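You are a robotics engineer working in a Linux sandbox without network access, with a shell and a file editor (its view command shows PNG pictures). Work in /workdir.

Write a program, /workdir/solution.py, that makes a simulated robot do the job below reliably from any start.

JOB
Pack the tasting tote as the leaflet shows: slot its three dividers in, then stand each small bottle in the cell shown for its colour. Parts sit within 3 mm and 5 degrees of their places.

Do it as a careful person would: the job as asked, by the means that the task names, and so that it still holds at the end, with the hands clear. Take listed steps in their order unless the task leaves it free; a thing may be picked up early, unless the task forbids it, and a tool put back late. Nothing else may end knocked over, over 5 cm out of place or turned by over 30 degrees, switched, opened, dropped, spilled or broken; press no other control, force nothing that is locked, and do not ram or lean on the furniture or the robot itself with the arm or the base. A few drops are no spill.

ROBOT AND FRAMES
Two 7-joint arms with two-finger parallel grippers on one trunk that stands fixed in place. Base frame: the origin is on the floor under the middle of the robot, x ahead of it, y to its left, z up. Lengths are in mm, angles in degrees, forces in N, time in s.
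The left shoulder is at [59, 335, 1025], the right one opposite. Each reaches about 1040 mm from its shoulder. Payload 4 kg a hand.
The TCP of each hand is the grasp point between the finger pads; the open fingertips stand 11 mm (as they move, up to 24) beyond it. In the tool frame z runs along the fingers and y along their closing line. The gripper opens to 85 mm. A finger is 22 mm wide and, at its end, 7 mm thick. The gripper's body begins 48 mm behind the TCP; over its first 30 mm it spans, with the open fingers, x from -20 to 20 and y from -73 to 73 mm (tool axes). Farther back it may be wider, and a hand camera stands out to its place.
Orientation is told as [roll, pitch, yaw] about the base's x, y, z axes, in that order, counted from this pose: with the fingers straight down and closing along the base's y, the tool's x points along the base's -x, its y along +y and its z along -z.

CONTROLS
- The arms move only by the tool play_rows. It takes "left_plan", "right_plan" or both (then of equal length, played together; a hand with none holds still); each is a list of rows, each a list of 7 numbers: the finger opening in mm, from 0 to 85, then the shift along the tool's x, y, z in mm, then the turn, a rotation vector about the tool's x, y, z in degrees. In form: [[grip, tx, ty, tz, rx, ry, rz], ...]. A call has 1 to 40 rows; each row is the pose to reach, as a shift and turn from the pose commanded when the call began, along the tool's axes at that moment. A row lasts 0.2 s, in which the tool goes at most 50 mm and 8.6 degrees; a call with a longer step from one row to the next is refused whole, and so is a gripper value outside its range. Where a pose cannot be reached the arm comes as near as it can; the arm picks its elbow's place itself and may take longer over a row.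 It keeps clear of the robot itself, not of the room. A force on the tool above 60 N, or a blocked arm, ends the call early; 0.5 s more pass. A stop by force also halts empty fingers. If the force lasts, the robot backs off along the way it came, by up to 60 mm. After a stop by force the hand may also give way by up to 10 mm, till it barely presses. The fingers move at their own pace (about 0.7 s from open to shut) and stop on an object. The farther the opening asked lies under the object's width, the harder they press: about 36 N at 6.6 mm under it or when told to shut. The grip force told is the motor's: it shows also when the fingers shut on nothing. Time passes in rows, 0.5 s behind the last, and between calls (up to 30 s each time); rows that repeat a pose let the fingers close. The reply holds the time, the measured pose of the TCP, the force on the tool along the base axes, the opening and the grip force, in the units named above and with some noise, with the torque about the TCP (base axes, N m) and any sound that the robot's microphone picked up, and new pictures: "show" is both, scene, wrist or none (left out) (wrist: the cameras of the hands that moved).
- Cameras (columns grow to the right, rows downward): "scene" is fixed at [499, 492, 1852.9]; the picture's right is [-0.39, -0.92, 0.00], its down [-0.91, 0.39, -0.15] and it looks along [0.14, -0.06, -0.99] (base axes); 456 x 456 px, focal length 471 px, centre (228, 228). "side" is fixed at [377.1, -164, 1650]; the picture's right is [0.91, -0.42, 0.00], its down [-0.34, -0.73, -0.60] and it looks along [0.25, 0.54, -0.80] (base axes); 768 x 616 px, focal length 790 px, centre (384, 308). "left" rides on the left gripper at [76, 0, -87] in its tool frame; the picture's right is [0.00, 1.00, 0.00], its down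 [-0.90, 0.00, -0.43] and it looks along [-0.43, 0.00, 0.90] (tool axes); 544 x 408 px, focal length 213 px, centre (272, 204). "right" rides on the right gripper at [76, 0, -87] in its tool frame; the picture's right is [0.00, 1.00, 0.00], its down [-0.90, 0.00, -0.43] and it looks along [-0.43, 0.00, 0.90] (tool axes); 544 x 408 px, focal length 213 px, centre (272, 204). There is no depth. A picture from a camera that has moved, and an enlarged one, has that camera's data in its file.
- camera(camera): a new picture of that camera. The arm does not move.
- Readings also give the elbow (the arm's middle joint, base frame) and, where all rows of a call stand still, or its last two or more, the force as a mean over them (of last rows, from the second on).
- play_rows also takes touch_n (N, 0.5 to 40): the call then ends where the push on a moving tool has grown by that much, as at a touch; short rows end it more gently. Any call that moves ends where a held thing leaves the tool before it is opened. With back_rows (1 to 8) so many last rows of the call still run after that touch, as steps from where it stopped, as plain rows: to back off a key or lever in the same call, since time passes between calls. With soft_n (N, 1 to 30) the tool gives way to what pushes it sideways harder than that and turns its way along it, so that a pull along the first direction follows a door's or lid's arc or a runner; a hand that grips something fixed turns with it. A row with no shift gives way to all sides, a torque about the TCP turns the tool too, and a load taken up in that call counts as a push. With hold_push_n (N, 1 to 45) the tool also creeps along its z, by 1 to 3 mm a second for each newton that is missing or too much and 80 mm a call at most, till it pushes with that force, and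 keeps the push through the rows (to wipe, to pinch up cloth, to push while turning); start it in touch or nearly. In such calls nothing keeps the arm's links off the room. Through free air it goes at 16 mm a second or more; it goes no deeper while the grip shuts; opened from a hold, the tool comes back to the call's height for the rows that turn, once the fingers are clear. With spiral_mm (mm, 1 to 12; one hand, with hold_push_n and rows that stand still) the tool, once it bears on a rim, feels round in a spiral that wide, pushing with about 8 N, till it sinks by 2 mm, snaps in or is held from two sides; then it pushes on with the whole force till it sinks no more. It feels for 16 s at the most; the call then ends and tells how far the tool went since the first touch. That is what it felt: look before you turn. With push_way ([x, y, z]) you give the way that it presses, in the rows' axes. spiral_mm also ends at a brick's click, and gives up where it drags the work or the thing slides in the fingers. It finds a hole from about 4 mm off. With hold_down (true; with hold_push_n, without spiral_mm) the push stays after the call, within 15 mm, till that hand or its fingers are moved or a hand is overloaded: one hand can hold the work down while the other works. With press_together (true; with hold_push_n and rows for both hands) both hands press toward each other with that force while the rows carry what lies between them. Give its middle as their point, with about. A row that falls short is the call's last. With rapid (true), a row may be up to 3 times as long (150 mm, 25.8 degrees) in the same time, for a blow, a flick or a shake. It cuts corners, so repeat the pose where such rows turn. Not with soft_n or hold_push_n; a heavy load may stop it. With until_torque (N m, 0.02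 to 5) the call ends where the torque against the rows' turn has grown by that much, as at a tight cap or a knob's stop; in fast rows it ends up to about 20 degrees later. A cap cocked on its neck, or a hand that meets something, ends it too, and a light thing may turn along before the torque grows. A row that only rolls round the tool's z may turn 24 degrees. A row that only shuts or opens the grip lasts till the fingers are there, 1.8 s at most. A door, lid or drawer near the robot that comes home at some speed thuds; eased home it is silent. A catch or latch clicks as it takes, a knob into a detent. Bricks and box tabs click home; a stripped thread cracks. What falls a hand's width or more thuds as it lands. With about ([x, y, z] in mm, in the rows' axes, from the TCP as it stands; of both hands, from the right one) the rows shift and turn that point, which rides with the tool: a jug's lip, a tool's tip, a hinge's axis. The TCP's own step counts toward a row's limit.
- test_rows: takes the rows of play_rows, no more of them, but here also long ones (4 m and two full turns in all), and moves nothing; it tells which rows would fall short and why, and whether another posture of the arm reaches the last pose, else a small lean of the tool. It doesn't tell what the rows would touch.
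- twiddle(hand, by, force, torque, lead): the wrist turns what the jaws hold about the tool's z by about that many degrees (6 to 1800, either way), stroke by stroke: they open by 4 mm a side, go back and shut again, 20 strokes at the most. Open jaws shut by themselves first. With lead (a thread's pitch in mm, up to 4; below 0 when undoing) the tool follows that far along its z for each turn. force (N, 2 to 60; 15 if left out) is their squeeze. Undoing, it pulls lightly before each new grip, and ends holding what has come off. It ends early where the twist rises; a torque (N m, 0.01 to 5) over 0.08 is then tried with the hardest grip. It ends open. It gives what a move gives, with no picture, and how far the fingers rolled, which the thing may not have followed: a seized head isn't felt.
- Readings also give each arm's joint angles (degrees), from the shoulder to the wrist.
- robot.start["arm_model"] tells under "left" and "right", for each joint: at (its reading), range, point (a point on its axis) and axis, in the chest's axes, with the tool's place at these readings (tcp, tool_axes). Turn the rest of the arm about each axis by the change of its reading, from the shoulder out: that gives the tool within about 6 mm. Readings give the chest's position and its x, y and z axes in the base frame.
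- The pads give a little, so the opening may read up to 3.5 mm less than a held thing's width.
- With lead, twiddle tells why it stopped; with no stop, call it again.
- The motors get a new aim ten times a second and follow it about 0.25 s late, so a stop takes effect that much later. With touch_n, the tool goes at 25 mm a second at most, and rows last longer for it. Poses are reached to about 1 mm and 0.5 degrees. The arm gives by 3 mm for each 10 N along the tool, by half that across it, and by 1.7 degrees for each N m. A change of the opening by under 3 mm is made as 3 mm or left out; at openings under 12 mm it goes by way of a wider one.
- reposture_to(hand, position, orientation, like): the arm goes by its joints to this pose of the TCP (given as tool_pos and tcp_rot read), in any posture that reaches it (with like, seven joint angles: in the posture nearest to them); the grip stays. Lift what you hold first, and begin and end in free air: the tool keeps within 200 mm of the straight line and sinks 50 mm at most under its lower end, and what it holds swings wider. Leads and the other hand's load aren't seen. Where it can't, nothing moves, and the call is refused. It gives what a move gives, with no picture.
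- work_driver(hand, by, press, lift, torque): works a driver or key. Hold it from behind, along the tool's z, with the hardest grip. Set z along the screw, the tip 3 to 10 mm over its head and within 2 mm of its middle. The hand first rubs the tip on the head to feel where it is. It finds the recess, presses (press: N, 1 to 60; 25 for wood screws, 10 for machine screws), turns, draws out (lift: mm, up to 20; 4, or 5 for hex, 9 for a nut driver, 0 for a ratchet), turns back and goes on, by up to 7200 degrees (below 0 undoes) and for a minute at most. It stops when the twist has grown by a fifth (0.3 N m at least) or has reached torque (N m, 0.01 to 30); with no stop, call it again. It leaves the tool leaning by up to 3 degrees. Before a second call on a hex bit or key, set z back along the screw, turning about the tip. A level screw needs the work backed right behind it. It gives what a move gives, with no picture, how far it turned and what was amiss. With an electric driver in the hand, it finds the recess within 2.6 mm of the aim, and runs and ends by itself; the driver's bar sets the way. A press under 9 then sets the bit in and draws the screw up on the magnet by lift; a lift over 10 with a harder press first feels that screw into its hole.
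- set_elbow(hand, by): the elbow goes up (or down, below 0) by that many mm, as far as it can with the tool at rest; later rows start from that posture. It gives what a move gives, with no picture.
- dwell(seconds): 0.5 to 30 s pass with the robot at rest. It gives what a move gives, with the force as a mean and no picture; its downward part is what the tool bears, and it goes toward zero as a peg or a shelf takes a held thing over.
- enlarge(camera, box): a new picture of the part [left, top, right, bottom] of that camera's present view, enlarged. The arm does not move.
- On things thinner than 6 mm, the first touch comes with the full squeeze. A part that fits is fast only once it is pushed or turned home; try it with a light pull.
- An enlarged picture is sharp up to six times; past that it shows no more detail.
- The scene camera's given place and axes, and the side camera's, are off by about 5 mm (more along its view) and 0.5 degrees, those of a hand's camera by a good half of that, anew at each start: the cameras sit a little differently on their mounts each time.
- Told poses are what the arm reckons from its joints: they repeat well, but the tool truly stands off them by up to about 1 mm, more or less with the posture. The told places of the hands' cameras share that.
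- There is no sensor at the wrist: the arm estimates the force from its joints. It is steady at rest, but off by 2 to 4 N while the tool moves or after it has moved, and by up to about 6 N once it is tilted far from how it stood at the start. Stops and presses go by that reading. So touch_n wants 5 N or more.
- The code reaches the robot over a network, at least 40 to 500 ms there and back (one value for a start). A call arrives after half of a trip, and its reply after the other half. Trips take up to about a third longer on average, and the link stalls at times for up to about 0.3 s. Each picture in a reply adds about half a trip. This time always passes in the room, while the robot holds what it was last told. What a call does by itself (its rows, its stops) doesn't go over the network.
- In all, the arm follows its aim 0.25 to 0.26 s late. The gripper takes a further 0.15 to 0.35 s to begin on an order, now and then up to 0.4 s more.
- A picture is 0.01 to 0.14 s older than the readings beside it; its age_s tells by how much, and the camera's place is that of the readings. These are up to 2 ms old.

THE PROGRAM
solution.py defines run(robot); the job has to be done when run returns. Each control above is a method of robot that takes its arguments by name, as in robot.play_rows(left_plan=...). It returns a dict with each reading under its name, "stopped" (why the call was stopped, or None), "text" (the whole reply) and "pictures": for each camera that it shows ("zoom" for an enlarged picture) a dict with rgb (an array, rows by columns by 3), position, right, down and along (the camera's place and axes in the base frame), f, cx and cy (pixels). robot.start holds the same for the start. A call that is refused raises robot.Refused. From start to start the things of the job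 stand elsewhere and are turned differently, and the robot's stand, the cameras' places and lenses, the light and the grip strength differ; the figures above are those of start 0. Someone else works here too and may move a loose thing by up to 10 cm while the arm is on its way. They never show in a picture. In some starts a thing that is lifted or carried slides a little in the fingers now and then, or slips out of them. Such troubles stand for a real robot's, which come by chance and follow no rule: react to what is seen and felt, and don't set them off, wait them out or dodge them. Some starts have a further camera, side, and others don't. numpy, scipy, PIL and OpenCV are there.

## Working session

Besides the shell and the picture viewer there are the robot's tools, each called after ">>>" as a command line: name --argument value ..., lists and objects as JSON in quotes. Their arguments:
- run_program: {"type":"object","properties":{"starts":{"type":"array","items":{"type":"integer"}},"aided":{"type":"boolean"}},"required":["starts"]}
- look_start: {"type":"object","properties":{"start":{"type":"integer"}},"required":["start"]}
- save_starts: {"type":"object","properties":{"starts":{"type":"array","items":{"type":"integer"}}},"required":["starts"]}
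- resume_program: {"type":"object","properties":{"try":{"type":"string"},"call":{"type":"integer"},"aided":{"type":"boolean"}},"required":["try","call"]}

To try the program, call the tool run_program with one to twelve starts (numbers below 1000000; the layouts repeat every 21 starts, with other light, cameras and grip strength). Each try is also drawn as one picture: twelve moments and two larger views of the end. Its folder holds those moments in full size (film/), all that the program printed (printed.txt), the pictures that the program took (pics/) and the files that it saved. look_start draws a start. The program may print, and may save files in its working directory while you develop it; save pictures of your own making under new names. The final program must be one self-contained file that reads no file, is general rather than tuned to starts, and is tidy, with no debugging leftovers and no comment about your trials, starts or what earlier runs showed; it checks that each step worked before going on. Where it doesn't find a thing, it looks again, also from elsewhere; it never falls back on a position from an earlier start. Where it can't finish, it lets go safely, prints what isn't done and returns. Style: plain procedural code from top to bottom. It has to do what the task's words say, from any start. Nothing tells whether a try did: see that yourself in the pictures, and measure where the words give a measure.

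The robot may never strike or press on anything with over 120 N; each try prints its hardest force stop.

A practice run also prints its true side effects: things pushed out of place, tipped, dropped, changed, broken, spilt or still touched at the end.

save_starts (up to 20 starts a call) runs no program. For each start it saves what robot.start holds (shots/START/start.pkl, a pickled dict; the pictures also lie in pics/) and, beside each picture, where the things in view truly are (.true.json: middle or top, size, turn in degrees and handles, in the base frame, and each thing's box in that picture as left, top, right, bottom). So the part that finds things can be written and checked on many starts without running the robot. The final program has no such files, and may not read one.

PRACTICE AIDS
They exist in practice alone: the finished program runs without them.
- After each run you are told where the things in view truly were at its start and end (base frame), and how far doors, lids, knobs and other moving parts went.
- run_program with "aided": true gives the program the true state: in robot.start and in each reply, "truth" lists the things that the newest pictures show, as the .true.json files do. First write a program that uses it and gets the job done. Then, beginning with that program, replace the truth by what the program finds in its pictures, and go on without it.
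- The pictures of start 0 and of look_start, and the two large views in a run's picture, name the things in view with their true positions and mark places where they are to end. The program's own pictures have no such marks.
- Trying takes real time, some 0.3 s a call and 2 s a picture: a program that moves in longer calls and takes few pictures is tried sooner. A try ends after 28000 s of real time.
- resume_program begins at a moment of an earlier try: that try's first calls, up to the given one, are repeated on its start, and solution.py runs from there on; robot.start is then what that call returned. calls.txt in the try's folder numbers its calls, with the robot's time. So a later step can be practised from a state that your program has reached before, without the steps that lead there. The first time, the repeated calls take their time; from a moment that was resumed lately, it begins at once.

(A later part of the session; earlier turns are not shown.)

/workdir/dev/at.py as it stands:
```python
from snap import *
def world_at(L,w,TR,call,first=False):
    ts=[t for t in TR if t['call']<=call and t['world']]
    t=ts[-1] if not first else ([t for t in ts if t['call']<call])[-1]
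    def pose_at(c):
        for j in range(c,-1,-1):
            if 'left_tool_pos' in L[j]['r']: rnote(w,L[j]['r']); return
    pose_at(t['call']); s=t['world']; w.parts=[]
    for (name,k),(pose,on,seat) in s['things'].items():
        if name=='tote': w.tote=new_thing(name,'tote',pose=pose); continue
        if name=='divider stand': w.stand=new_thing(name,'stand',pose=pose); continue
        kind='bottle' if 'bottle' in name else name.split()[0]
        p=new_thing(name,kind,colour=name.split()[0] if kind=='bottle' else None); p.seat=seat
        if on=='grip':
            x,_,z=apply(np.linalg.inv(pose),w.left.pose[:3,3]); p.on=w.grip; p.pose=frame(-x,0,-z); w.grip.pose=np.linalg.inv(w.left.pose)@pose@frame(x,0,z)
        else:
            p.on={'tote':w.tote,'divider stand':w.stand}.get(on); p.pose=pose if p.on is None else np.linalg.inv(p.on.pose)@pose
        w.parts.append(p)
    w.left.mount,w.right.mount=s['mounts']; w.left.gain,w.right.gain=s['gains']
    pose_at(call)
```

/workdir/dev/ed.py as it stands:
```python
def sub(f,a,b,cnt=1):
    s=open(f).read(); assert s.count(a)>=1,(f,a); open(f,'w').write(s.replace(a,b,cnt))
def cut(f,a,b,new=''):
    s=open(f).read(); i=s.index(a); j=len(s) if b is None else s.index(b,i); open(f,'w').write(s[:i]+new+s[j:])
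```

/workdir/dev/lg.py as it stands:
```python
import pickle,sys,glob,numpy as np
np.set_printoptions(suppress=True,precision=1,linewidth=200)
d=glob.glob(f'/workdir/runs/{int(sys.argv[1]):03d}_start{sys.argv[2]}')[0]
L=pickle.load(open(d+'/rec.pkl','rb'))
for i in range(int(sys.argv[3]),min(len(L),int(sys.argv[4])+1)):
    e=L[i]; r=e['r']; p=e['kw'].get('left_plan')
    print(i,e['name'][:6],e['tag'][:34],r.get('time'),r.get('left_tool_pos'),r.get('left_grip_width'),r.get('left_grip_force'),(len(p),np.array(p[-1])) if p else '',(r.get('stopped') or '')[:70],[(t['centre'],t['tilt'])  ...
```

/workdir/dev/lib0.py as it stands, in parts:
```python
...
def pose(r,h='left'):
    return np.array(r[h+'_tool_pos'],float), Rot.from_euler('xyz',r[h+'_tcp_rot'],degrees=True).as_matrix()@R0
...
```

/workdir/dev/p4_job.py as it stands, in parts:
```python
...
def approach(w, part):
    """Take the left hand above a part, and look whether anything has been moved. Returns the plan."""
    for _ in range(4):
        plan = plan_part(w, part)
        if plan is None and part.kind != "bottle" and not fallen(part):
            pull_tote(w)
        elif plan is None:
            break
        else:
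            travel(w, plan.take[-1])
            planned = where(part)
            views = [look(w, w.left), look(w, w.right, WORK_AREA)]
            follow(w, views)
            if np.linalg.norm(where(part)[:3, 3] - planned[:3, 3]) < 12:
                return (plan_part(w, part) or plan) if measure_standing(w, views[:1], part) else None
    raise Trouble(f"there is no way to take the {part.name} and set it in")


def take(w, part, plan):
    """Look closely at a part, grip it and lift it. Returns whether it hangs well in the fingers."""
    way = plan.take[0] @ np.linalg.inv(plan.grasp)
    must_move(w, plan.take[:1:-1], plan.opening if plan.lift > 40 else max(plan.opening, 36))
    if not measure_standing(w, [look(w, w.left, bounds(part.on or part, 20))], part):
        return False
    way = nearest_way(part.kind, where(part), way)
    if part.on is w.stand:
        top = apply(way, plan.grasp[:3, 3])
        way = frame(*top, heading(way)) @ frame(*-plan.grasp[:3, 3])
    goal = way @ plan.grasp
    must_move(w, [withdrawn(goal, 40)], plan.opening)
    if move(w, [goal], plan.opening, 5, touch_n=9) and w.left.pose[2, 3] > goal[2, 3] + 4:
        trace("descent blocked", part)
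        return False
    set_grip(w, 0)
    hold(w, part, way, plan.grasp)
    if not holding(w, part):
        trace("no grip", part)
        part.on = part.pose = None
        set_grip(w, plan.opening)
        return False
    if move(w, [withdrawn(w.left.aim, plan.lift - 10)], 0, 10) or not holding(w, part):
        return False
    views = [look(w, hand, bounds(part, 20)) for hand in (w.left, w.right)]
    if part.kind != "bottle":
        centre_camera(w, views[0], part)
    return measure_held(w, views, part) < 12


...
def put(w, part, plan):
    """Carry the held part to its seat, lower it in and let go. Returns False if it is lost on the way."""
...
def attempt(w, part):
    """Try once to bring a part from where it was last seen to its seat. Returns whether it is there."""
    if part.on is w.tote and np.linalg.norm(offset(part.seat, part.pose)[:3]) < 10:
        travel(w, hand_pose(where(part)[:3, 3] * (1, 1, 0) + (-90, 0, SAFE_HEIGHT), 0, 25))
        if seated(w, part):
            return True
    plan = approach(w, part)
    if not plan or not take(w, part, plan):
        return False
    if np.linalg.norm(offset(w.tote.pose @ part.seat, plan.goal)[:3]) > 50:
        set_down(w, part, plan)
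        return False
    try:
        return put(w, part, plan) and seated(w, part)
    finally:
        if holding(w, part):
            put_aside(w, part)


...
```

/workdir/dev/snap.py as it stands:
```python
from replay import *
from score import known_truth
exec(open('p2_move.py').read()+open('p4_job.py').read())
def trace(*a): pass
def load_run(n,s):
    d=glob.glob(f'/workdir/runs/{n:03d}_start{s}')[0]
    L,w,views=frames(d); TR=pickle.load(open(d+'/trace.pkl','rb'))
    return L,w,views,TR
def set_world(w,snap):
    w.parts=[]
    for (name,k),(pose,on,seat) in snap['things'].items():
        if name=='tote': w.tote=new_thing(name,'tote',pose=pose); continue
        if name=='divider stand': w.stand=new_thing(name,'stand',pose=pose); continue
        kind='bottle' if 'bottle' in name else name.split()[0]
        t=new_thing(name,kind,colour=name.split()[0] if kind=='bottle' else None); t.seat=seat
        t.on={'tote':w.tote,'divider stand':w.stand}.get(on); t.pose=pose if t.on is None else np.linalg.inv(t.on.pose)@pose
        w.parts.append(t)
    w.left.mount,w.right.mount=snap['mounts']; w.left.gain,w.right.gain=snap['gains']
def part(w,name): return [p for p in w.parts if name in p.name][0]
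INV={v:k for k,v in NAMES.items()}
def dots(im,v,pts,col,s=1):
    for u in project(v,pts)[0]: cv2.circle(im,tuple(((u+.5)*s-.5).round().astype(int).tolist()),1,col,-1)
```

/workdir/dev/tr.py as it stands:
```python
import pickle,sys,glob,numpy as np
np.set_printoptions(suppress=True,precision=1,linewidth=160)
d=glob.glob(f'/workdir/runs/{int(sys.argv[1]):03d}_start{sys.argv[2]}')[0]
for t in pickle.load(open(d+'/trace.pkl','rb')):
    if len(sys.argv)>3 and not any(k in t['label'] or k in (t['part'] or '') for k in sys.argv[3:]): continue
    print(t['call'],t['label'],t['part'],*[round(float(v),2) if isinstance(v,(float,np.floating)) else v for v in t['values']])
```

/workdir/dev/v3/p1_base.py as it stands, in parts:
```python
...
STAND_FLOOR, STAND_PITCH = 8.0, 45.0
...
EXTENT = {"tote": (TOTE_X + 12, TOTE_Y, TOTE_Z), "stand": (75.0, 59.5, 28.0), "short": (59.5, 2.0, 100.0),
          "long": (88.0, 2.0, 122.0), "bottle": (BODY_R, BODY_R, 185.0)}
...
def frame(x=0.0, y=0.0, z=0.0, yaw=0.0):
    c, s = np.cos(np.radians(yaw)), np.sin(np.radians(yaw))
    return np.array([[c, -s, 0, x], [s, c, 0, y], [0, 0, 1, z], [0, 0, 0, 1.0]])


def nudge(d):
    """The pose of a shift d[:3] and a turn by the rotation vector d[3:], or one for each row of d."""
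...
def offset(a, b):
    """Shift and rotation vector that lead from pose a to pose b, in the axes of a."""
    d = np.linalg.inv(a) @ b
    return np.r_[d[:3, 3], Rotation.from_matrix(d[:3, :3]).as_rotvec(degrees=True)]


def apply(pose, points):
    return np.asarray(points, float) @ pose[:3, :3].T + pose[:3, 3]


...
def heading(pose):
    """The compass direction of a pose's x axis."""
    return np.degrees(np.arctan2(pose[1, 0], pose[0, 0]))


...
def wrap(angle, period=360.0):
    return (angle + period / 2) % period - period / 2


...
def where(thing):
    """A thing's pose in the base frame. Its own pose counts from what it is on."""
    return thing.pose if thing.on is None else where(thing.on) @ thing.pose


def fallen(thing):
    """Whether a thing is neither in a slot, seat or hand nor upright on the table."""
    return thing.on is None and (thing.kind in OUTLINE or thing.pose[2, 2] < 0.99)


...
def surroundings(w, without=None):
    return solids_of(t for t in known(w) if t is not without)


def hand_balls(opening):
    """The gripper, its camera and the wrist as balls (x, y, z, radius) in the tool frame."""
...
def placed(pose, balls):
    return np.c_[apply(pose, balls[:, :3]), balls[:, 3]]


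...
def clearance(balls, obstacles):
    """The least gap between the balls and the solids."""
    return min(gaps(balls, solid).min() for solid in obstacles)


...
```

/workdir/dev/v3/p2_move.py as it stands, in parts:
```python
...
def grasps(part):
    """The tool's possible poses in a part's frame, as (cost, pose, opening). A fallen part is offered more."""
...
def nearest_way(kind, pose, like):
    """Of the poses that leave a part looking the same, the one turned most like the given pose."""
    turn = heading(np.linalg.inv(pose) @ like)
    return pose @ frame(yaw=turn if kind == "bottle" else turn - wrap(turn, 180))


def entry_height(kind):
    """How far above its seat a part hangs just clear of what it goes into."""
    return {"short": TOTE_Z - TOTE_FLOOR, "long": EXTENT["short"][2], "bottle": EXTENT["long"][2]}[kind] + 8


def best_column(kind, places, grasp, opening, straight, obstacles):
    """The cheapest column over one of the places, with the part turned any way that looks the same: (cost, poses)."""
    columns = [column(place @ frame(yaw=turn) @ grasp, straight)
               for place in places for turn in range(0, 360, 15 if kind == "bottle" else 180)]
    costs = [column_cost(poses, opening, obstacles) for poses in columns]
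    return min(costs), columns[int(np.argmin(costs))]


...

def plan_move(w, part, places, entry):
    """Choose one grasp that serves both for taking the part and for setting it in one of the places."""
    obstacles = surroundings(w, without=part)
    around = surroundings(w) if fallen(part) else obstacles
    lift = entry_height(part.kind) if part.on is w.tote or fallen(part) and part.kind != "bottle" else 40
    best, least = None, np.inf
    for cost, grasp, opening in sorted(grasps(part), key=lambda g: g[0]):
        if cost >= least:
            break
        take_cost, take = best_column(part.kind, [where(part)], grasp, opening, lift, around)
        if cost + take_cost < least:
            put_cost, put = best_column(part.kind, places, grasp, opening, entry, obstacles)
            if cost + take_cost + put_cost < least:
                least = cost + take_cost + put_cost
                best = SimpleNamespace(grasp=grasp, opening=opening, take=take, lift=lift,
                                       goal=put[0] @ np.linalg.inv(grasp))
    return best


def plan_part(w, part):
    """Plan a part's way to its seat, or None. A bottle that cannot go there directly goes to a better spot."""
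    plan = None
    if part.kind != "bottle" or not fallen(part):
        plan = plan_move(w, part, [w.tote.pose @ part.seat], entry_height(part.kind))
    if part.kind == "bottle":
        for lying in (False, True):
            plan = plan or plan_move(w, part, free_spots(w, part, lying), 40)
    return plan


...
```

```bash
cd /workdir/dev; python lg.py 34 125 44 58 "short" | cut -c1-330; python tr.py 34 125 standing held centred tote | cut -c1-200
```

```text
44 camera look<approach<f<attempt<pack None None None None   [([724.0, 607.0, 798.0], 0), ([711.0, 392.0, 798.0], 0)]
45 enlarg look<approach<f<attempt<pack None None None None   [([724.0, 607.0, 798.0], 0), ([711.0, 392.0, 798.0], 0)]
46 play_r move<must_move<take<f<attempt 101.3 [725.0, 608.3, 887.9] 36.0 0.1 (7, array([ 36. , -11.5, -10.7, 116.3,  -0.1,  -0. ,  -0. ]))  [([724.0, 607.0, 798.0], 0), ([711.0, 392.0, 798.0], 0)]
47 enlarg look<take<f<attempt<pack None None None None   [([724.0, 607.0, 798.0], 0), ([711.0, 392.0, 798.0], 0)]
48 play_r move<must_move<take<f<attempt 103.6 [725.6, 606.1, 888.5] 14.1 0.0 (3, array([14. ,  1.4,  1.7,  0.2,  1.9, -0. ,  0.6]))  [([724.0, 607.0, 798.0], 0), ([711.0, 392.0, 798.0], 0)]
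49 play_r move<take<f<attempt<pack 106.7 [725.8, 606.6, 848.0] 14.1 0.0 (11, array([14. , -6.9, -0.2, 39.6,  0. , -0. ,  0.1]))  [([724.0, 607.0, 798.0], 0), ([711.0, 392.0, 798.0], 0)]
50 play_r set_grip<take<f<attempt<pack 108.9 [726.0, 606.6, 847.3] 3.9 28.9 (3, array([0., 0., 0., 0., 0., 0., 0.]))  [([724.0, 607.0, 798.0], 0), ([711.0, 392.0, 798.0], 0)]
51 play_r move<take<f<attempt<pack 111.1 [726.0, 606.6, 877.9] 3.9 29.1 (6, array([  0. ,   5.2,  -0. , -29.5,  -0. ,  -0. ,  -0. ]))  [([724.0, 607.0, 829.0], 0), ([711.0, 392.0, 798.0], 0)]
52 enlarg look<take<f<attempt<pack None None None None   [([724.0, 607.0, 828.0], 0), ([711.0, 392.0, 798.0], 0)]
53 enlarg look<take<f<attempt<pack None None None None   [([724.0, 607.0, 828.0], 0), ([711.0, 392.0, 798.0], 0)]
54 play_r move<set_down<attempt<pack<pack_al 119.7 [615.3, 373.9, 901.5] 3.9 29.9 (30, array([  0. , -62.4, 249. , -15.9,  -9.4,  -0.3,  54.2]))  [([614.0, 377.0, 878.0], 2), ([711.0, 392.0, 798.0], 0)]
55 play_r move<let_go<pack<pack_all<run 121.1 [616.2, 373.3, 900.0] 3.9 29.6 (30, array([  0. , -23.9,   2.3, 134.4,   0. ,  -0. ,  -0. ])) stopped in row 3 (left hand): the force on the tool changed by as much [([615.0, 377.0, 882.0], 2), ([711.0, 392.0, 798.0], 0)]
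56 play_r set_grip<let_go<pack<pack_all<run 123.1 [616.0, 374.4, 900.1] 18.0 0.1 (3, array([17.9,  0. ,  0. ,  0. ,  0. ,  0. ,  0. ]))  [([611.0, 377.0, 878.0], 6), ([711.0, 392.0, 798.0], 0)]
57 play_r move<must_move<rise<let_go<pack 125.3 [616.2, 374.2, 1005.7] 18.0 0.0 (6, array([  18. ,   18.1,   -1.8, -103.4,    0. ,   -0. ,    0. ]))  [([662.0, 361.0, 803.0], 90), ([711.0, 392.0, 798.0], 0)]
58 play_r move<must_move<travel<look_round<f 128.7 [559.6, 600.9, 1149.9] 84.9 0.0 (12, array([  85. , -201.9,  -40.4, -181.5,   16.4,    8.4,  -64.7]))  [([662.0, 361.0, 803.0], 90), ([711.0, 392.0, 798.0], 0)]
11 found tote 0.83
23 standing short divider 0.84
25 standing short divider 0.62
31 centred short divider 0.87 [-1.7 -1.6 -1.4 -0.1 -0.1 -0. ]
31 held short divider 0.82 [-1.8 -0.  -0.4  0.  -0.6  0. ]
34 tote short divider 0.98
34 held short divider 0.83 [1.2 0.  0.4 0.  0.3 0. ]
42 tote short divider 0.98
42 MOVER tote [ 22.2 -52.8  -0.   -0.   -0.  -24.4]
45 moved tote 0.49 0.91 [-42.4  39.4   0.    0.   -0.   24.5]
45 standing short divider 0.68
47 standing short divider 0.61
53 centred short divider 0.9 [-1.7 -1.6 -1.4 -0.1 -0.1  0. ]
53 held short divider 0.81 [-2.8  0.  -0.8  0.  -0.3  0. ]
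```

```bash
cd /workdir/dev; cat > t26.py <<'EOF'
from at import *
np.set_printoptions(suppress=True,precision=2)
for s,call in ((124,48),(124,66),(124,89),(122,67),(122,99)):
    L,w,views,TR=load_run(34,s)
    world_at(L,w,TR,call)
    part=w.parts[1]
    print(s,call,[ (p.name,offset(np.eye(4),p.pose)) for p in w.parts[1:3]], offset(np.eye(4),w.stand.pose))
    ob=surroundings(w,without=part); a=[];b=[]
    for cost,grasp,opening in sorted(grasps(part),key=lambda g:g[0]):
        a.append(best_column(part.kind,[where(part)],grasp,opening,40,ob)[0]); b.append(best_column(part.kind,[w.tote.pose@part.seat],grasp,opening,entry_height(part.kind),ob)[0])
    a=np.array(a);b=np.array(b); print(np.isfinite(a).sum(),np.isfinite(b).sum(),np.isfinite(a+b).sum(),a.min())
EOF
python t26.py
```

```text
124 48 [('short divider', array([-0.  , -0.1 ,  8.  , -0.37,  0.  ,  0.  ])), ('long divider', array([ 0., 45.,  8., -2.,  0., -0.]))] [601.6  625.18 740.     0.     0.    18.5 ]
27 31 24 9.482573475095103
124 66 [('short divider', array([-0.05, -0.5 ,  8.01, -2.93, -0.  , -0.  ])), ('long divider', array([ 0., 45.,  8., -2.,  0., -0.]))] [600.94 625.05 740.     0.     0.    18.48]
0 31 0 inf
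124 89 [('short divider', array([-0.17, -0.49,  8.  , -2.96, -0.  , -0.  ])), ('long divider', array([ 0., 45.,  8., -2.,  0., -0.]))] [600.94 625.05 740.     0.     0.    18.48]
0 11 0 inf
122 67 [('short divider', array([ 0.63,  0.44,  8.  , -3.89, -0.  , -0.  ])), ('long divider', array([ 0., 45.,  8., -2.,  0., -0.]))] [707.92 570.24 740.    -0.    -0.    -6.23]
0 60 0 inf
122 99 [('short divider', array([ 0.56,  1.36,  7.95, -1.55, -0.  ,  0.  ])), ('long divider', array([ 0., 45.,  8., -2.,  0., -0.]))] [707.92 570.24 740.    -0.    -0.    -6.23]
2 66 2 46.23112854348385
```

View /workdir/runs/034_start125/film.png

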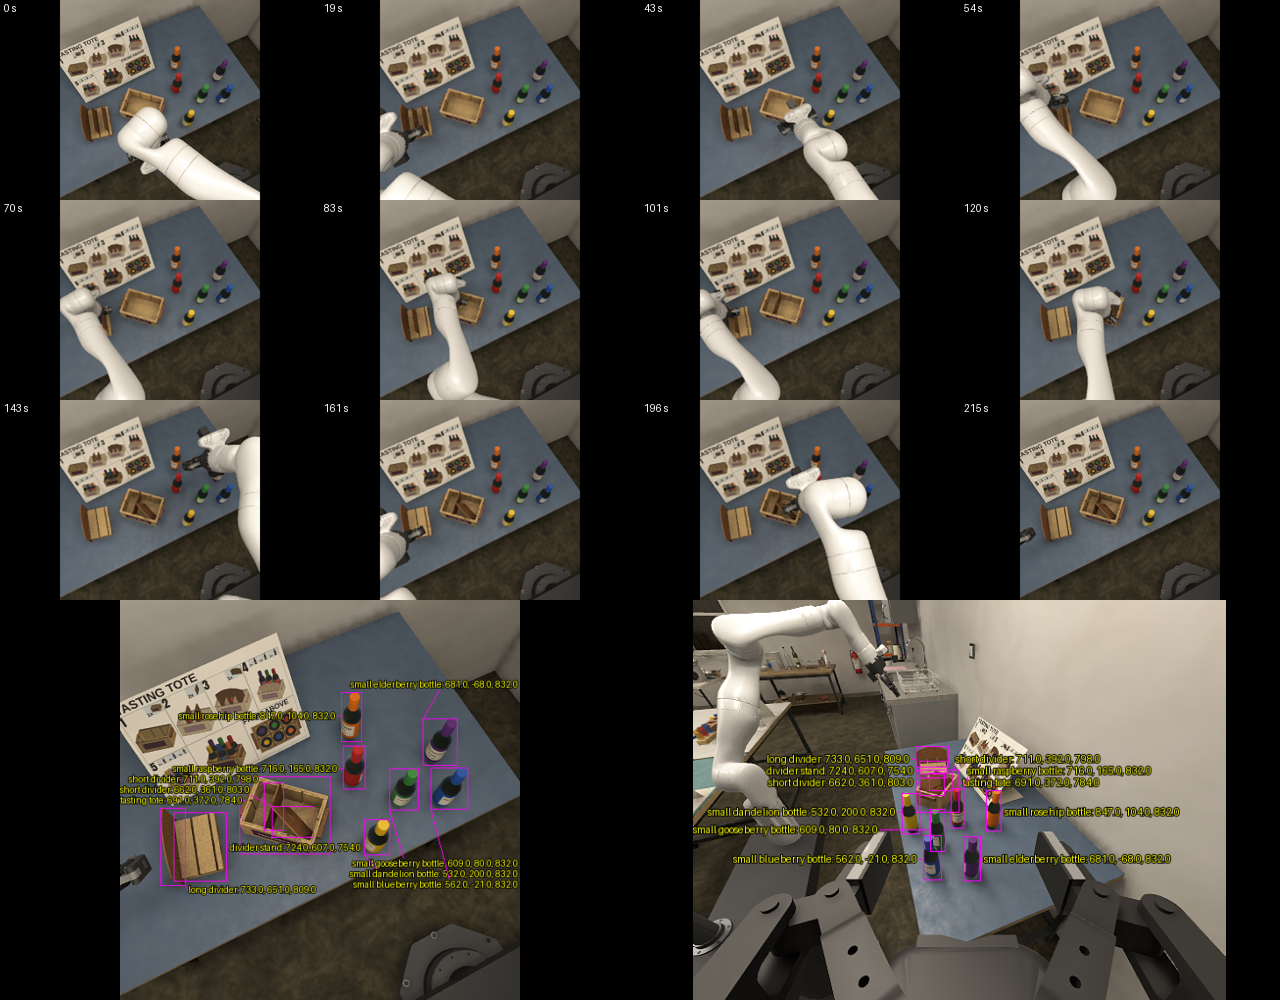

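```bash
cd /workdir/dev; cat > /tmp/e4.py <<'EOF'
import sys; sys.path.insert(0,'/workdir/dev')
from ed import *
f='/workdir/dev/p2_move.py'
sub(f,'''def plan_move(w, part, places, entry):''','''def stance(w, part):
    """The pose in which a part is gripped. A divider that leans in its stand is taken as upright under its top."""
    pose, top = where(part), EXTENT[part.kind][2] - 6
    return frame(*apply(pose, (0, 0, top)), heading(pose)) @ frame(z=-top) if part.on is w.stand else pose


def plan_move(w, part, places, entry):''')
sub(f,'best_column(part.kind, [where(part)], grasp, opening, lift, around)','best_column(part.kind, [stance(w, part)], grasp, opening, lift, around)')
sub(f,'''                                       goal=put[0] @ np.linalg.inv(grasp))''','''                                       goal=put[0] @ np.linalg.inv(grasp), direct=False)''')
sub(f,'''    plan = None
    if part.kind != "bottle" or not fallen(part):
        plan = plan_move(w, part, [w.tote.pose @ part.seat], entry_height(part.kind))
    if part.kind == "bottle":
''','''    plan = None
    if part.kind != "bottle" or not fallen(part):
        plan = plan_move(w, part, [w.tote.pose @ part.seat], entry_height(part.kind))
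    if plan:
        plan.direct = True
    elif part.kind == "bottle":
''')
f='/workdir/dev/p4_job.py'
sub(f,'''    way = nearest_way(part.kind, where(part), way)
    if part.on is w.stand:
        top = apply(way, plan.grasp[:3, 3])
        way = frame(*top, heading(way)) @ frame(*-plan.grasp[:3, 3])
''','''    way = nearest_way(part.kind, stance(w, part), way)
''')
sub(f,'''    if np.linalg.norm(offset(w.tote.pose @ part.seat, plan.goal)[:3]) > 50:
''','''    if not plan.direct:
''')
sub(f,'''        if plan is None and part.kind != "bottle" and not fallen(part):
''','''        if plan is None and part.on is w.stand and plan_move(w, part, [stance(w, part)], 40):
''')
EOF
python /tmp/e4.py; cat > t26.py <<'EOF'
from at import *
np.set_printoptions(suppress=True,precision=1)
for s,call in ((124,48),(122,67),(125,45),(127,48),(120,48)):
    L,w,views,TR=load_run(34,s)
    world_at(L,w,TR,call)
    part=w.parts[1]; part.on=w.stand
    out=[]
    for lean in (2,0,-2,-3,-4,-5,-6):
        part.pose=nudge([0,0,8,lean,0,0])
        ob=surroundings(w,without=part)
        a=np.array([best_column(part.kind,[stance(w,part)],grasp,opening,40,ob)[0] for cost,grasp,opening in grasps(part)])
        g=[clearance(placed(stance(w,part)@grasp,hand_balls(opening)),ob) for cost,grasp,opening in sorted(grasps(part),key=lambda g:g[0])[:1]]
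        out.append('%d:%d/%.1f'%(lean,np.isfinite(a).sum(),g[0]))
    print(s,*out)
EOF
python t26.py; cat rp.py | head -50
```

```text
124 2:48/5.6 0:33/3.0 -2:18/0.9 -3:6/0.1 -4:0/-0.9 -5:0/-2.5 -6:0/-4.2
122 2:48/5.6 0:33/3.0 -2:18/0.9 -3:6/0.1 -4:0/-0.9 -5:0/-2.5 -6:0/-4.2
125 2:44/5.6 0:29/3.0 -2:14/0.9 -3:3/0.1 -4:0/-0.9 -5:0/-2.5 -6:0/-4.2
127 2:48/5.6 0:33/3.0 -2:18/0.9 -3:6/0.1 -4:0/-0.9 -5:0/-2.5 -6:0/-4.2
120 2:48/5.6 0:33/3.0 -2:18/0.9 -3:6/0.1 -4:0/-0.9 -5:0/-2.5 -6:0/-4.2
"""rp.py parts run... : replay recorded replies through the present code; belief errors at entry"""
from common import *
import sys,time
from multiprocessing import Pool
SRC=''.join(open(os.environ.get('SRC','.')+'/'+f).read() for f in('p1_base.py','p2_move.py','p3_cam.py','p4_job.py'))
exec(SRC)
from score import known_truth
class Done(Exception): pass
def one(d,N=int(sys.argv[1])):
    global trace
    try: L=rec(d)
    except Exception: return d,[],'no rec'
    K=known_truth(L); out=[]; st=SimpleNamespace(i=0)
    class R:
        Refused=KeyError; start=L[0]['r']
        def __getattr__(s,name):
            def f(**kw):
                st.i+=1
                if st.i<len(L) and {name,L[st.i]['name']}=={'camera','enlarge'}:
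                    return dict(pictures={k:list(L[st.i]['r']['pictures'].values())[0] for k in('zoom','left','right')})
                if st.i>=len(L) or L[st.i]['name']!=name: raise Done(f'diverged at {st.i}')
                return L[st.i]['r']
            return f
    def tr(label,part,*v):
        if os.environ.get('V'): print(st.i,label,part.name,*[np.round(x,2) if isinstance(x,(float,np.ndarray)) else x for x in v])
        if label=='entry':
            w=sys._getframe(1).f_locals['w']; T=K[st.i]
            P=w.tote.pose; h={'long':61,'short':50,'bottle':92.3}[part.kind]
            c=apply(where(part),(0,0,h))
            t=min([t for t in T if ('bottle' if part.kind=='bottle' else part.name) in t['name']],key=lambda t:np.linalg.norm(c-t['centre']))
            tt=[t for t in T if 'tote' in t['name']][0]
            tc=np.array(tt['centre'])+0.5*P[:3,1]
            e=(np.array(t['centre'])-tc)-(c-apply(P,(0,0,44)))
            H=frame(yaw=heading(w.left.pose))[:3,:3]
            out.append((part.name,H.T@e,H.T@(tc-apply(P,(0,0,44))),offset(np.eye(4),w.left.mount)))
            if 0: pass
            if [p is part for p in w.parts].index(True)>=N-1: raise Done('')
    trace=tr
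    global move,carry_path
    carry_path=lambda w,part,start,goal:[goal]
    def move(w,path,grip,speed=40,hand=None,**o):
        hand=hand or w.left
        while True:
            r=w.robot.play_rows(); note(w,r); hand.aim=hand.pose
            if r['stopped'] or len(list(L[st.i]['kw'].values())[0])<40: return r['stopped']
    try: run(R()); msg='end'
    except Done as e: msg=str(e)
    return d,out,msg
if __name__=='__main__':
    np.set_printoptions(suppress=True,linewidth=170)
```

```bash
cd /workdir/dev; cat > /tmp/e5.py <<'EOF'
import sys; sys.path.insert(0,'/workdir/dev')
from ed import *
f='/workdir/dev/p2_move.py'
cut(f,'def stance(w, part):','def plan_move','''def stance(w, part):
    """The pose in which a part is gripped. A divider that leans in its stand is taken as upright, near its top."""
    if part.on is not w.stand:
        return where(part)
    x, y, _ = apply(part.pose, (0, 0, EXTENT[part.kind][2]))
    lean = wrap(y, STAND_PITCH)
    return w.stand.pose @ frame(x, y - lean + np.clip(lean, -2.5, 2.5), STAND_FLOOR)


''')
EOF
python /tmp/e5.py; python t26.py; sh build.sh
```

```text
124 2:45/4.9 0:33/3.0 -2:21/1.4 -3:21/1.4 -4:21/1.4 -5:21/1.4 -6:21/1.4
122 2:45/4.9 0:33/3.0 -2:21/1.4 -3:21/1.4 -4:21/1.4 -5:21/1.4 -6:21/1.4
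125 2:41/4.9 0:29/3.0 -2:17/1.4 -3:17/1.4 -4:17/1.4 -5:17/1.4 -6:17/1.4
127 2:45/4.9 0:33/3.0 -2:21/1.4 -3:21/1.4 -4:21/1.4 -5:21/1.4 -6:21/1.4
120 2:45/4.9 0:33/3.0 -2:21/1.4 -3:21/1.4 -4:21/1.4 -5:21/1.4 -6:21/1.4
1525 ../solution.py
```

>>> run_program --starts '[129,130,131,132,133,134,135,136,137,138,139,140]' --aided true

```text
start 129: the program ran to its end; ended at 370 s after 227 calls; force stops 0; side effects: none; picture: runs/035_start129/film.png
truly, at the start (base frame, mm): tasting tote middle [750.0, 389.0, 784.0], turned 121.0 degrees; short divider middle [668.0, 629.0, 798.0], turned 18.0 degrees; short divider middle [682.0, 586.0, 798.0], turned 18.0 degrees; long divider middle [653.0, 672.0, 809.0], turned 18.0 degrees; small elderberry bottle middle [582.0, -93.0, 832.0], turned 77.0 degrees; small gooseberry bottle middle [748.0, 127.0, 832.0], turned 122.0 degrees; small raspberry bottle middle [571.0, 67.0, 832.0], turned 10.0 degrees; small dandelion bottle middle [570.0, 295.0, 832.0], turned 94.0 degrees; small blueberry bottle middle [539.0, 487.0, 832.0], turned 101.0 degrees; small rosehip bottle middle [732.0, -72.0, 832.0], turned -163.0 degrees
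truly, at the end (base frame, mm): tasting tote middle [750.0, 389.0, 784.0], turned 121.0 degrees; short divider middle [734.0, 413.0, 798.0], turned 31.0 degrees; short divider middle [764.0, 364.0, 798.0], turned 32.0 degrees; long divider middle [749.0, 389.0, 809.0], turned -59.0 degrees; small elderberry bottle middle [755.0, 327.0, 840.0], turned 123.0 degrees; small gooseberry bottle middle [726.0, 372.0, 840.0], turned 138.0 degrees; small raspberry bottle middle [696.0, 422.0, 840.0], turned 41.0 degrees; small dandelion bottle middle [804.0, 355.0, 840.0], turned 95.0 degrees; small blueberry bottle middle [773.0, 403.0, 840.0], turned 72.0 degrees; small rosehip bottle middle [744.0, 452.0, 840.0], turned -117.0 degrees; divider stand middle [667.0, 629.0, 754.0], turned -71.0 degrees; leaflet middle [1018.0, 445.0, 873.0], turned -86.0 degrees
The tote is packed.

start 130: the program ran to its end; ended at 383 s after 226 calls; force stops 0; side effects: none; picture: runs/035_start130/film.png
truly, at the start (base frame, mm): tasting tote middle [697.0, 365.0, 784.0], turned -93.0 degrees; short divider middle [674.0, 632.0, 798.0], turned 22.0 degrees; short divider middle [691.0, 591.0, 798.0], turned 22.0 degrees; long divider middle [657.0, 674.0, 809.0], turned 22.0 degrees; small elderberry bottle middle [564.0, 382.0, 832.0], turned -145.0 degrees; small gooseberry bottle middle [774.0, 166.0, 832.0], turned -39.0 degrees; small raspberry bottle middle [539.0, 64.0, 832.0], turned -125.0 degrees; small dandelion bottle middle [551.0, 155.0, 832.0], turned -53.0 degrees; small blueberry bottle middle [730.0, 54.0, 832.0], turned -26.0 degrees; small rosehip bottle middle [642.0, 105.0, 832.0], turned -57.0 degrees; divider stand middle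 [675.0, 631.0, 754.0], turned -68.0 degrees
truly, at the end (base frame, mm): tasting tote middle [697.0, 365.0, 784.0], turned -93.0 degrees; short divider middle [696.0, 337.0, 798.0], turned -3.0 degrees; short divider middle [699.0, 393.0, 798.0], turned -3.0 degrees; long divider middle [698.0, 365.0, 809.0], turned 87.0 degrees; small elderberry bottle middle [729.0, 419.0, 840.0], turned -119.0 degrees; small gooseberry bottle middle [725.0, 364.0, 840.0], turned -12.0 degrees; small raspberry bottle middle [722.0, 306.0, 840.0], turned -114.0 degrees; small dandelion bottle middle [671.0, 422.0, 840.0], turned -41.0 degrees; small blueberry bottle middle [668.0, 366.0, 840.0], turned 16.0 degrees; small rosehip bottle middle [665.0, 309.0, 840.0], turned -45.0 degrees; leaflet middle [983.0, 246.0, 873.0], turned -99.0 degrees; divider stand middle [674.0, 632.0, 754.0], turned -68.0 degrees
The tote is packed.

start 131: the program ran to its end; ended at 375 s after 227 calls; force stops 0; side effects: none; picture: runs/035_start131/film.png
truly, at the start (base frame, mm): tasting tote middle [711.0, 296.0, 784.0], turned 115.0 degrees; short divider middle [649.0, 529.0, 798.0], turned 3.0 degrees; short divider middle [651.0, 484.0, 798.0], turned 3.0 degrees; long divider middle [647.0, 574.0, 809.0], turned 3.0 degrees; small elderberry bottle middle [655.0, 51.0, 832.0], turned 14.0 degrees; small gooseberry bottle middle [759.0, -44.0, 832.0], turned -57.0 degrees; small raspberry bottle middle [807.0, 98.0, 832.0], turned -115.0 degrees; small dandelion bottle middle [652.0, -94.0, 832.0], turned 158.0 degrees; small blueberry bottle middle [577.0, 87.0, 832.0], turned 178.0 degrees; small rosehip bottle middle [548.0, 263.0, 832.0], turned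 6.0 degrees; divider stand middle [649.0, 527.0, 754.0], turned -87.0 degrees
truly, at the end (base frame, mm): tasting tote middle [711.0, 296.0, 784.0], turned 115.0 degrees; short divider middle [699.0, 321.0, 798.0], turned 25.0 degrees; short divider middle [723.0, 270.0, 798.0], turned 25.0 degrees; long divider middle [711.0, 296.0, 809.0], turned -65.0 degrees; small elderberry bottle middle [710.0, 232.0, 840.0], turned 39.0 degrees; small gooseberry bottle middle [684.0, 285.0, 840.0], turned -32.0 degrees; small raspberry bottle middle [662.0, 336.0, 840.0], turned -106.0 degrees; small dandelion bottle middle [759.0, 256.0, 840.0], turned -161.0 degrees; small blueberry bottle middle [738.0, 307.0, 840.0], turned -142.0 degrees; small rosehip bottle middle [713.0, 360.0, 840.0], turned 46.0 degrees; divider stand middle [649.0, 526.0, 754.0], turned -87.0 degrees; leaflet middle [972.0, 385.0, 873.0], turned -101.0 degrees
The tote is packed.

start 132: the program ran to its end; ended at 395 s after 242 calls; force stops 0; side effects: none; picture: runs/035_start132/film.png
truly, at the start (base frame, mm): tasting tote middle [708.0, 372.0, 784.0], turned -103.0 degrees; short divider middle [671.0, 634.0, 798.0], turned 0.0 degrees; short divider middle [671.0, 589.0, 798.0], turned 0.0 degrees; long divider middle [671.0, 679.0, 809.0], turned 0.0 degrees; small elderberry bottle middle [556.0, 409.0, 832.0], turned -78.0 degrees; small gooseberry bottle middle [735.0, 168.0, 832.0], turned 111.0 degrees; small raspberry bottle middle [530.0, -2.0, 832.0], turned -98.0 degrees; small dandelion bottle middle [702.0, -63.0, 832.0], turned 159.0 degrees; small blueberry bottle middle [630.0, 154.0, 832.0], turned 133.0 degrees; small rosehip bottle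 middle [790.0, 32.0, 832.0], turned 0.0 degrees; divider stand middle [671.0, 632.0, 754.0], turned -90.0 degrees
truly, at the end (base frame, mm): tasting tote middle [708.0, 373.0, 784.0], turned -103.0 degrees; short divider middle [702.0, 345.0, 798.0], turned -13.0 degrees; short divider middle [716.0, 401.0, 798.0], turned -13.0 degrees; long divider middle [709.0, 373.0, 809.0], turned 77.0 degrees; small elderberry bottle middle [751.0, 423.0, 840.0], turned -104.0 degrees; small gooseberry bottle middle [736.0, 367.0, 840.0], turned 129.0 degrees; small raspberry bottle middle [722.0, 309.0, 840.0], turned -67.0 degrees; small dandelion bottle middle [694.0, 435.0, 840.0], turned -169.0 degrees; small blueberry bottle middle [681.0, 380.0, 840.0], turned 149.0 degrees; small rosehip bottle middle [668.0, 324.0, 840.0], turned 17.0 degrees; leaflet middle [984.0, 307.0, 873.0], turned -91.0 degrees; divider stand middle [671.0, 634.0, 754.0], turned -90.0 degrees
The tote is packed.

start 133: the program ran to its end; ended at 365 s after 230 calls; force stops 0; side effects: none; picture: runs/035_start133/film.png
truly, at the start (base frame, mm): tasting tote middle [646.0, 403.0, 784.0], turned -140.0 degrees; short divider middle [684.0, 632.0, 798.0], turned -11.0 degrees; short divider middle [675.0, 588.0, 798.0], turned -11.0 degrees; long divider middle [693.0, 677.0, 809.0], turned -11.0 degrees; small elderberry bottle middle [751.0, 234.0, 832.0], turned 49.0 degrees; small gooseberry bottle middle [695.0, 136.0, 832.0], turned 61.0 degrees; small raspberry bottle middle [603.0, 60.0, 832.0], turned 136.0 degrees; small dandelion bottle middle [628.0, -106.0, 832.0], turned 5.0 degrees; small blueberry bottle middle [556.0, 203.0, 832.0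], turned 131.0 degrees; small rosehip bottle middle [775.0, 66.0, 832.0], turned -1.0 degrees; divider stand middle [684.0, 631.0, 754.0], turned -101.0 degrees
truly, at the end (base frame, mm): tasting tote middle [646.0, 403.0, 784.0], turned -140.0 degrees; short divider middle [625.0, 384.0, 798.0], turned -50.0 degrees; short divider middle [668.0, 421.0, 798.0], turned -50.0 degrees; long divider middle [647.0, 403.0, 809.0], turned 40.0 degrees; small elderberry bottle middle [708.0, 418.0, 840.0], turned 75.0 degrees; small gooseberry bottle middle [664.0, 380.0, 840.0], turned 86.0 degrees; small raspberry bottle middle [621.0, 343.0, 840.0], turned 161.0 degrees; small dandelion bottle middle [672.0, 461.0, 840.0], turned 61.0 degrees; small blueberry bottle middle [628.0, 425.0, 840.0], turned 126.0 degrees; small rosehip bottle middle [584.0, 387.0, 840.0], turned 8.0 degrees; divider stand middle [684.0, 633.0, 754.0], turned -102.0 degrees
The tote is packed.

start 134: the program ran to its end; ended at 336 s after 222 calls; force stops 0; side effects: none; picture: runs/035_start134/film.png
truly, at the start (base frame, mm): tasting tote middle [716.0, 271.0, 784.0], turned -177.0 degrees; short divider middle [619.0, 507.0, 798.0], turned -27.0 degrees; short divider middle [598.0, 467.0, 798.0], turned -27.0 degrees; long divider middle [639.0, 547.0, 809.0], turned -27.0 degrees; small elderberry bottle middle [757.0, 144.0, 832.0], turned -161.0 degrees; small gooseberry bottle middle [623.0, -37.0, 832.0], turned -1.0 degrees; small raspberry bottle middle [623.0, 120.0, 832.0], turned -145.0 degrees; small dandelion bottle middle [535.0, -7.0, 832.0], turned 151.0 degrees; small blueberry bottle middle [562.0, 300.0, 832.0], turned -165.0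 degrees; small rosehip bottle middle [707.0, 25.0, 832.0], turned 35.0 degrees; divider stand middle [618.0, 505.0, 754.0], turned -117.0 degrees
truly, at the end (base frame, mm): tasting tote middle [717.0, 271.0, 784.0], turned -177.0 degrees; short divider middle [689.0, 269.0, 798.0], turned -87.0 degrees; short divider middle [746.0, 272.0, 798.0], turned -87.0 degrees; long divider middle [717.0, 270.0, 809.0], turned 3.0 degrees; small elderberry bottle middle [775.0, 246.0, 840.0], turned -158.0 degrees; small gooseberry bottle middle [717.0, 241.0, 840.0], turned 17.0 degrees; small raspberry bottle middle [662.0, 240.0, 840.0], turned -142.0 degrees; small dandelion bottle middle [772.0, 302.0, 840.0], turned 168.0 degrees; small blueberry bottle middle [715.0, 299.0, 840.0], turned 168.0 degrees; small rosehip bottle middle [659.0, 295.0, 840.0], turned 53.0 degrees; divider stand middle [619.0, 507.0, 754.0], turned -118.0 degrees; leaflet middle [1011.0, 404.0, 873.0], turned -101.0 degrees
The tote is packed.

start 135: the program ran to its end; ended at 375 s after 233 calls; force stops 0; side effects: none; picture: runs/035_start135/film.png
truly, at the start (base frame, mm): tasting tote middle [715.0, 484.0, 784.0], turned 66.0 degrees; short divider middle [611.0, 710.0, 798.0], turned 23.0 degrees; short divider middle [629.0, 669.0, 798.0], turned 23.0 degrees; long divider middle [593.0, 752.0, 809.0], turned 23.0 degrees; small elderberry bottle middle [753.0, 257.0, 832.0], turned -16.0 degrees; small gooseberry bottle middle [642.0, 121.0, 832.0], turned -42.0 degrees; small raspberry bottle middle [552.0, 402.0, 832.0], turned -162.0 degrees; small dandelion bottle middle [589.0, -17.0, 832.0], turned 13.0 degrees; small blueberry bottle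 middle [520.0, 501.0, 832.0], turned 127.0 degrees; small rosehip bottle middle [599.0, 220.0, 832.0], turned -130.0 degrees
truly, at the end (base frame, mm): tasting tote middle [716.0, 485.0, 784.0], turned 66.0 degrees; short divider middle [704.0, 459.0, 798.0], turned -24.0 degrees; short divider middle [728.0, 511.0, 798.0], turned -24.0 degrees; long divider middle [716.0, 485.0, 809.0], turned 66.0 degrees; small elderberry bottle middle [665.0, 444.0, 840.0], turned -10.0 degrees; small gooseberry bottle middle [689.0, 496.0, 840.0], turned -6.0 degrees; small raspberry bottle middle [713.0, 548.0, 840.0], turned -172.0 degrees; small dandelion bottle middle [720.0, 421.0, 840.0], turned 35.0 degrees; small blueberry bottle middle [741.0, 473.0, 840.0], turned 72.0 degrees; small rosehip bottle middle [765.0, 524.0, 840.0], turned -139.0 degrees; leaflet middle [989.0, 369.0, 873.0], turned -104.0 degrees; divider stand middle [610.0, 711.0, 754.0], turned -67.0 degrees
The tote is packed.

start 136: the program ran to its end; ended at 412 s after 234 calls; force stops 0; side effects: none; picture: runs/035_start136/film.png
truly, at the start (base frame, mm): tasting tote middle [668.0, 483.0, 784.0], turned 168.0 degrees; short divider middle [599.0, 676.0, 798.0], turned 5.0 degrees; short divider middle [603.0, 631.0, 798.0], turned 5.0 degrees; long divider middle [595.0, 721.0, 809.0], turned 5.0 degrees; small elderberry bottle middle [603.0, 65.0, 832.0], turned -79.0 degrees; small gooseberry bottle middle [562.0, -27.0, 832.0], turned -92.0 degrees; small raspberry bottle middle [662.0, 323.0, 832.0], turned -125.0 degrees; small dandelion bottle middle [558.0, 324.0, 832.0], turned 119.0 degrees; small blueberry bottle middle [614.0, 217.0,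 832.0], turned -66.0 degrees; small rosehip bottle middle [728.0, 62.0, 832.0], turned 38.0 degrees; divider stand middle [599.0, 675.0, 754.0], turned -85.0 degrees
truly, at the end (base frame, mm): tasting tote middle [668.0, 483.0, 784.0], turned 168.0 degrees; short divider middle [641.0, 488.0, 798.0], turned 78.0 degrees; short divider middle [696.0, 477.0, 798.0], turned 78.0 degrees; long divider middle [669.0, 482.0, 809.0], turned -12.0 degrees; small elderberry bottle middle [717.0, 442.0, 840.0], turned -46.0 degrees; small gooseberry bottle middle [664.0, 455.0, 840.0], turned -45.0 degrees; small raspberry bottle middle [607.0, 468.0, 840.0], turned -107.0 degrees; small dandelion bottle middle [730.0, 498.0, 840.0], turned 134.0 degrees; small blueberry bottle middle [675.0, 509.0, 840.0], turned -59.0 degrees; small rosehip bottle middle [618.0, 522.0, 840.0], turned 37.0 degrees; divider stand middle [599.0, 677.0, 754.0], turned -84.0 degrees
The tote is packed.

start 137: the program ran to its end; ended at 406 s after 246 calls; force stops 0; side effects: none; picture: runs/035_start137/film.png
truly, at the start (base frame, mm): tasting tote middle [706.0, 382.0, 784.0], turned -83.0 degrees; short divider middle [666.0, 617.0, 798.0], turned -27.0 degrees; short divider middle [646.0, 576.0, 798.0], turned -27.0 degrees; long divider middle [686.0, 657.0, 809.0], turned -27.0 degrees; small elderberry bottle middle [691.0, 204.0, 832.0], turned -157.0 degrees; small gooseberry bottle middle [515.0, 161.0, 832.0], turned -38.0 degrees; small raspberry bottle middle [636.0, 45.0, 832.0], turned -69.0 degrees; small dandelion bottle middle [568.0, -88.0, 832.0], turned 3.0 degrees; small blueberry bottle middle [807.0, 74.0, 832.0], turned -72.0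 degrees; small rosehip bottle middle [518.0, 460.0, 832.0], turned 64.0 degrees
truly, at the end (base frame, mm): tasting tote middle [709.0, 387.0, 784.0], turned -82.0 degrees; short divider middle [705.0, 415.0, 798.0], turned 8.0 degrees; short divider middle [714.0, 359.0, 798.0], turned 8.0 degrees; long divider middle [710.0, 387.0, 809.0], turned -82.0 degrees; small elderberry bottle middle [730.0, 448.0, 840.0], turned -134.0 degrees; small gooseberry bottle middle [739.0, 391.0, 840.0], turned -45.0 degrees; small raspberry bottle middle [746.0, 333.0, 840.0], turned -46.0 degrees; small dandelion bottle middle [673.0, 440.0, 840.0], turned 57.0 degrees; small blueberry bottle middle [682.0, 384.0, 840.0], turned -63.0 degrees; small rosehip bottle middle [691.0, 327.0, 840.0], turned 12.0 degrees; divider stand middle [666.0, 617.0, 754.0], turned -116.0 degrees; leaflet middle [974.0, 485.0, 873.0], turned -70.0 degrees
The tote is packed.

start 138: the program ran to its end; ended at 550 s after 316 calls; force stops 0; side effects: none; picture: runs/035_start138/film.png
truly, at the start (base frame, mm): tasting tote middle [742.0, 415.0, 784.0], turned 93.0 degrees; short divider middle [616.0, 625.0, 798.0], turned -18.0 degrees; short divider middle [601.0, 582.0, 798.0], turned -18.0 degrees; long divider middle [630.0, 668.0, 809.0], turned -18.0 degrees; small elderberry bottle middle [612.0, -35.0, 832.0], turned -164.0 degrees; small gooseberry bottle middle [749.0, -83.0, 832.0], turned -1.0 degrees; small raspberry bottle middle [575.0, 52.0, 832.0], turned 156.0 degrees; small dandelion bottle middle [645.0, 184.0, 832.0], turned 100.0 degrees; small blueberry bottle middle [532.0, 256.0, 832.0], turned 16.0 degrees; small rosehip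 bottle middle [614.0, 418.0, 832.0], turned -21.0 degrees; divider stand middle [615.0, 623.0, 754.0], turned -108.0 degrees
truly, at the end (base frame, mm): tasting tote middle [714.0, 411.0, 784.0], turned 93.0 degrees; short divider middle [715.0, 382.0, 798.0], turned 3.0 degrees; short divider middle [711.0, 439.0, 798.0], turned 3.0 degrees; long divider middle [713.0, 410.0, 809.0], turned 94.0 degrees; small elderberry bottle middle [688.0, 352.0, 840.0], turned -130.0 degrees; small gooseberry bottle middle [684.0, 408.0, 840.0], turned 44.0 degrees; small raspberry bottle middle [682.0, 466.0, 840.0], turned -152.0 degrees; small dandelion bottle middle [745.0, 356.0, 840.0], turned 118.0 degrees; small blueberry bottle middle [742.0, 413.0, 840.0], turned 20.0 degrees; small rosehip bottle middle [737.0, 468.0, 840.0], turned 2.0 degrees; leaflet middle [974.0, 440.0, 873.0], turned -90.0 degrees; divider stand middle [616.0, 626.0, 754.0], turned -108.0 degrees
The tote is packed.

start 139: the program ran to its end; ended at 385 s after 237 calls; force stops 0; side effects: none; picture: runs/035_start139/film.png
truly, at the start (base frame, mm): tasting tote middle [731.0, 449.0, 784.0], turned -173.0 degrees; short divider middle [590.0, 738.0, 798.0], turned -18.0 degrees; short divider middle [576.0, 695.0, 798.0], turned -18.0 degrees; long divider middle [604.0, 781.0, 809.0], turned -18.0 degrees; small elderberry bottle middle [638.0, 255.0, 832.0], turned 53.0 degrees; small gooseberry bottle middle [793.0, 171.0, 832.0], turned -62.0 degrees; small raspberry bottle middle [556.0, 406.0, 832.0], turned -166.0 degrees; small dandelion bottle middle [618.0, 75.0, 832.0], turned 74.0 degrees; small blueberry bottle middle [625.0, 166.0,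 832.0], turned 19.0 degrees; small rosehip bottle middle [788.0, 270.0, 832.0], turned 120.0 degrees
truly, at the end (base frame, mm): tasting tote middle [700.0, 443.0, 784.0], turned -173.0 degrees; short divider middle [672.0, 439.0, 798.0], turned 97.0 degrees; short divider middle [729.0, 445.0, 798.0], turned 97.0 degrees; long divider middle [701.0, 442.0, 809.0], turned 7.0 degrees; small elderberry bottle middle [759.0, 421.0, 840.0], turned 75.0 degrees; small gooseberry bottle middle [704.0, 413.0, 840.0], turned -40.0 degrees; small raspberry bottle middle [648.0, 408.0, 840.0], turned 171.0 degrees; small dandelion bottle middle [754.0, 477.0, 840.0], turned 110.0 degrees; small blueberry bottle middle [696.0, 469.0, 840.0], turned 41.0 degrees; small rosehip bottle middle [640.0, 464.0, 840.0], turned 127.0 degrees; divider stand middle [589.0, 736.0, 754.0], turned -108.0 degrees; leaflet middle [981.0, 321.0, 873.0], turned -96.0 degrees
The tote is packed.

start 140: the program ran to its end; ended at 433 s after 229 calls; force stops 0; side effects: none; picture: runs/035_start140/film.png
truly, at the start (base frame, mm): tasting tote middle [673.0, 373.0, 784.0], turned -3.0 degrees; short divider middle [602.0, 528.0, 798.0], turned 6.0 degrees; short divider middle [607.0, 484.0, 798.0], turned 6.0 degrees; long divider middle [597.0, 573.0, 809.0], turned 6.0 degrees; small elderberry bottle middle [616.0, 182.0, 832.0], turned 111.0 degrees; small gooseberry bottle middle [583.0, 16.0, 832.0], turned 78.0 degrees; small raspberry bottle middle [685.0, -70.0, 832.0], turned 102.0 degrees; small dandelion bottle middle [673.0, 97.0, 832.0], turned 150.0 degrees; small blueberry bottle middle [534.0, 138.0, 832.0], turned 0.0 degrees; small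 rosehip bottle middle [534.0, -112.0, 832.0], turned -76.0 degrees; divider stand middle [602.0, 527.0, 754.0], turned -84.0 degrees
truly, at the end (base frame, mm): tasting tote middle [673.0, 372.0, 784.0], turned -3.0 degrees; short divider middle [645.0, 374.0, 798.0], turned 87.0 degrees; short divider middle [702.0, 370.0, 798.0], turned 87.0 degrees; long divider middle [674.0, 372.0, 809.0], turned -3.0 degrees; small elderberry bottle middle [618.0, 403.0, 840.0], turned 138.0 degrees; small gooseberry bottle middle [674.0, 400.0, 840.0], turned 119.0 degrees; small raspberry bottle middle [731.0, 396.0, 840.0], turned 144.0 degrees; small dandelion bottle middle [615.0, 348.0, 840.0], turned 176.0 degrees; small blueberry bottle middle [672.0, 344.0, 840.0], turned 57.0 degrees; small rosehip bottle middle [729.0, 340.0, 840.0], turned -20.0 degrees; divider stand middle [602.0, 528.0, 754.0], turned -83.0 degrees; leaflet middle [989.0, 425.0, 873.0], turned -91.0 degrees
The tote is packed.
```

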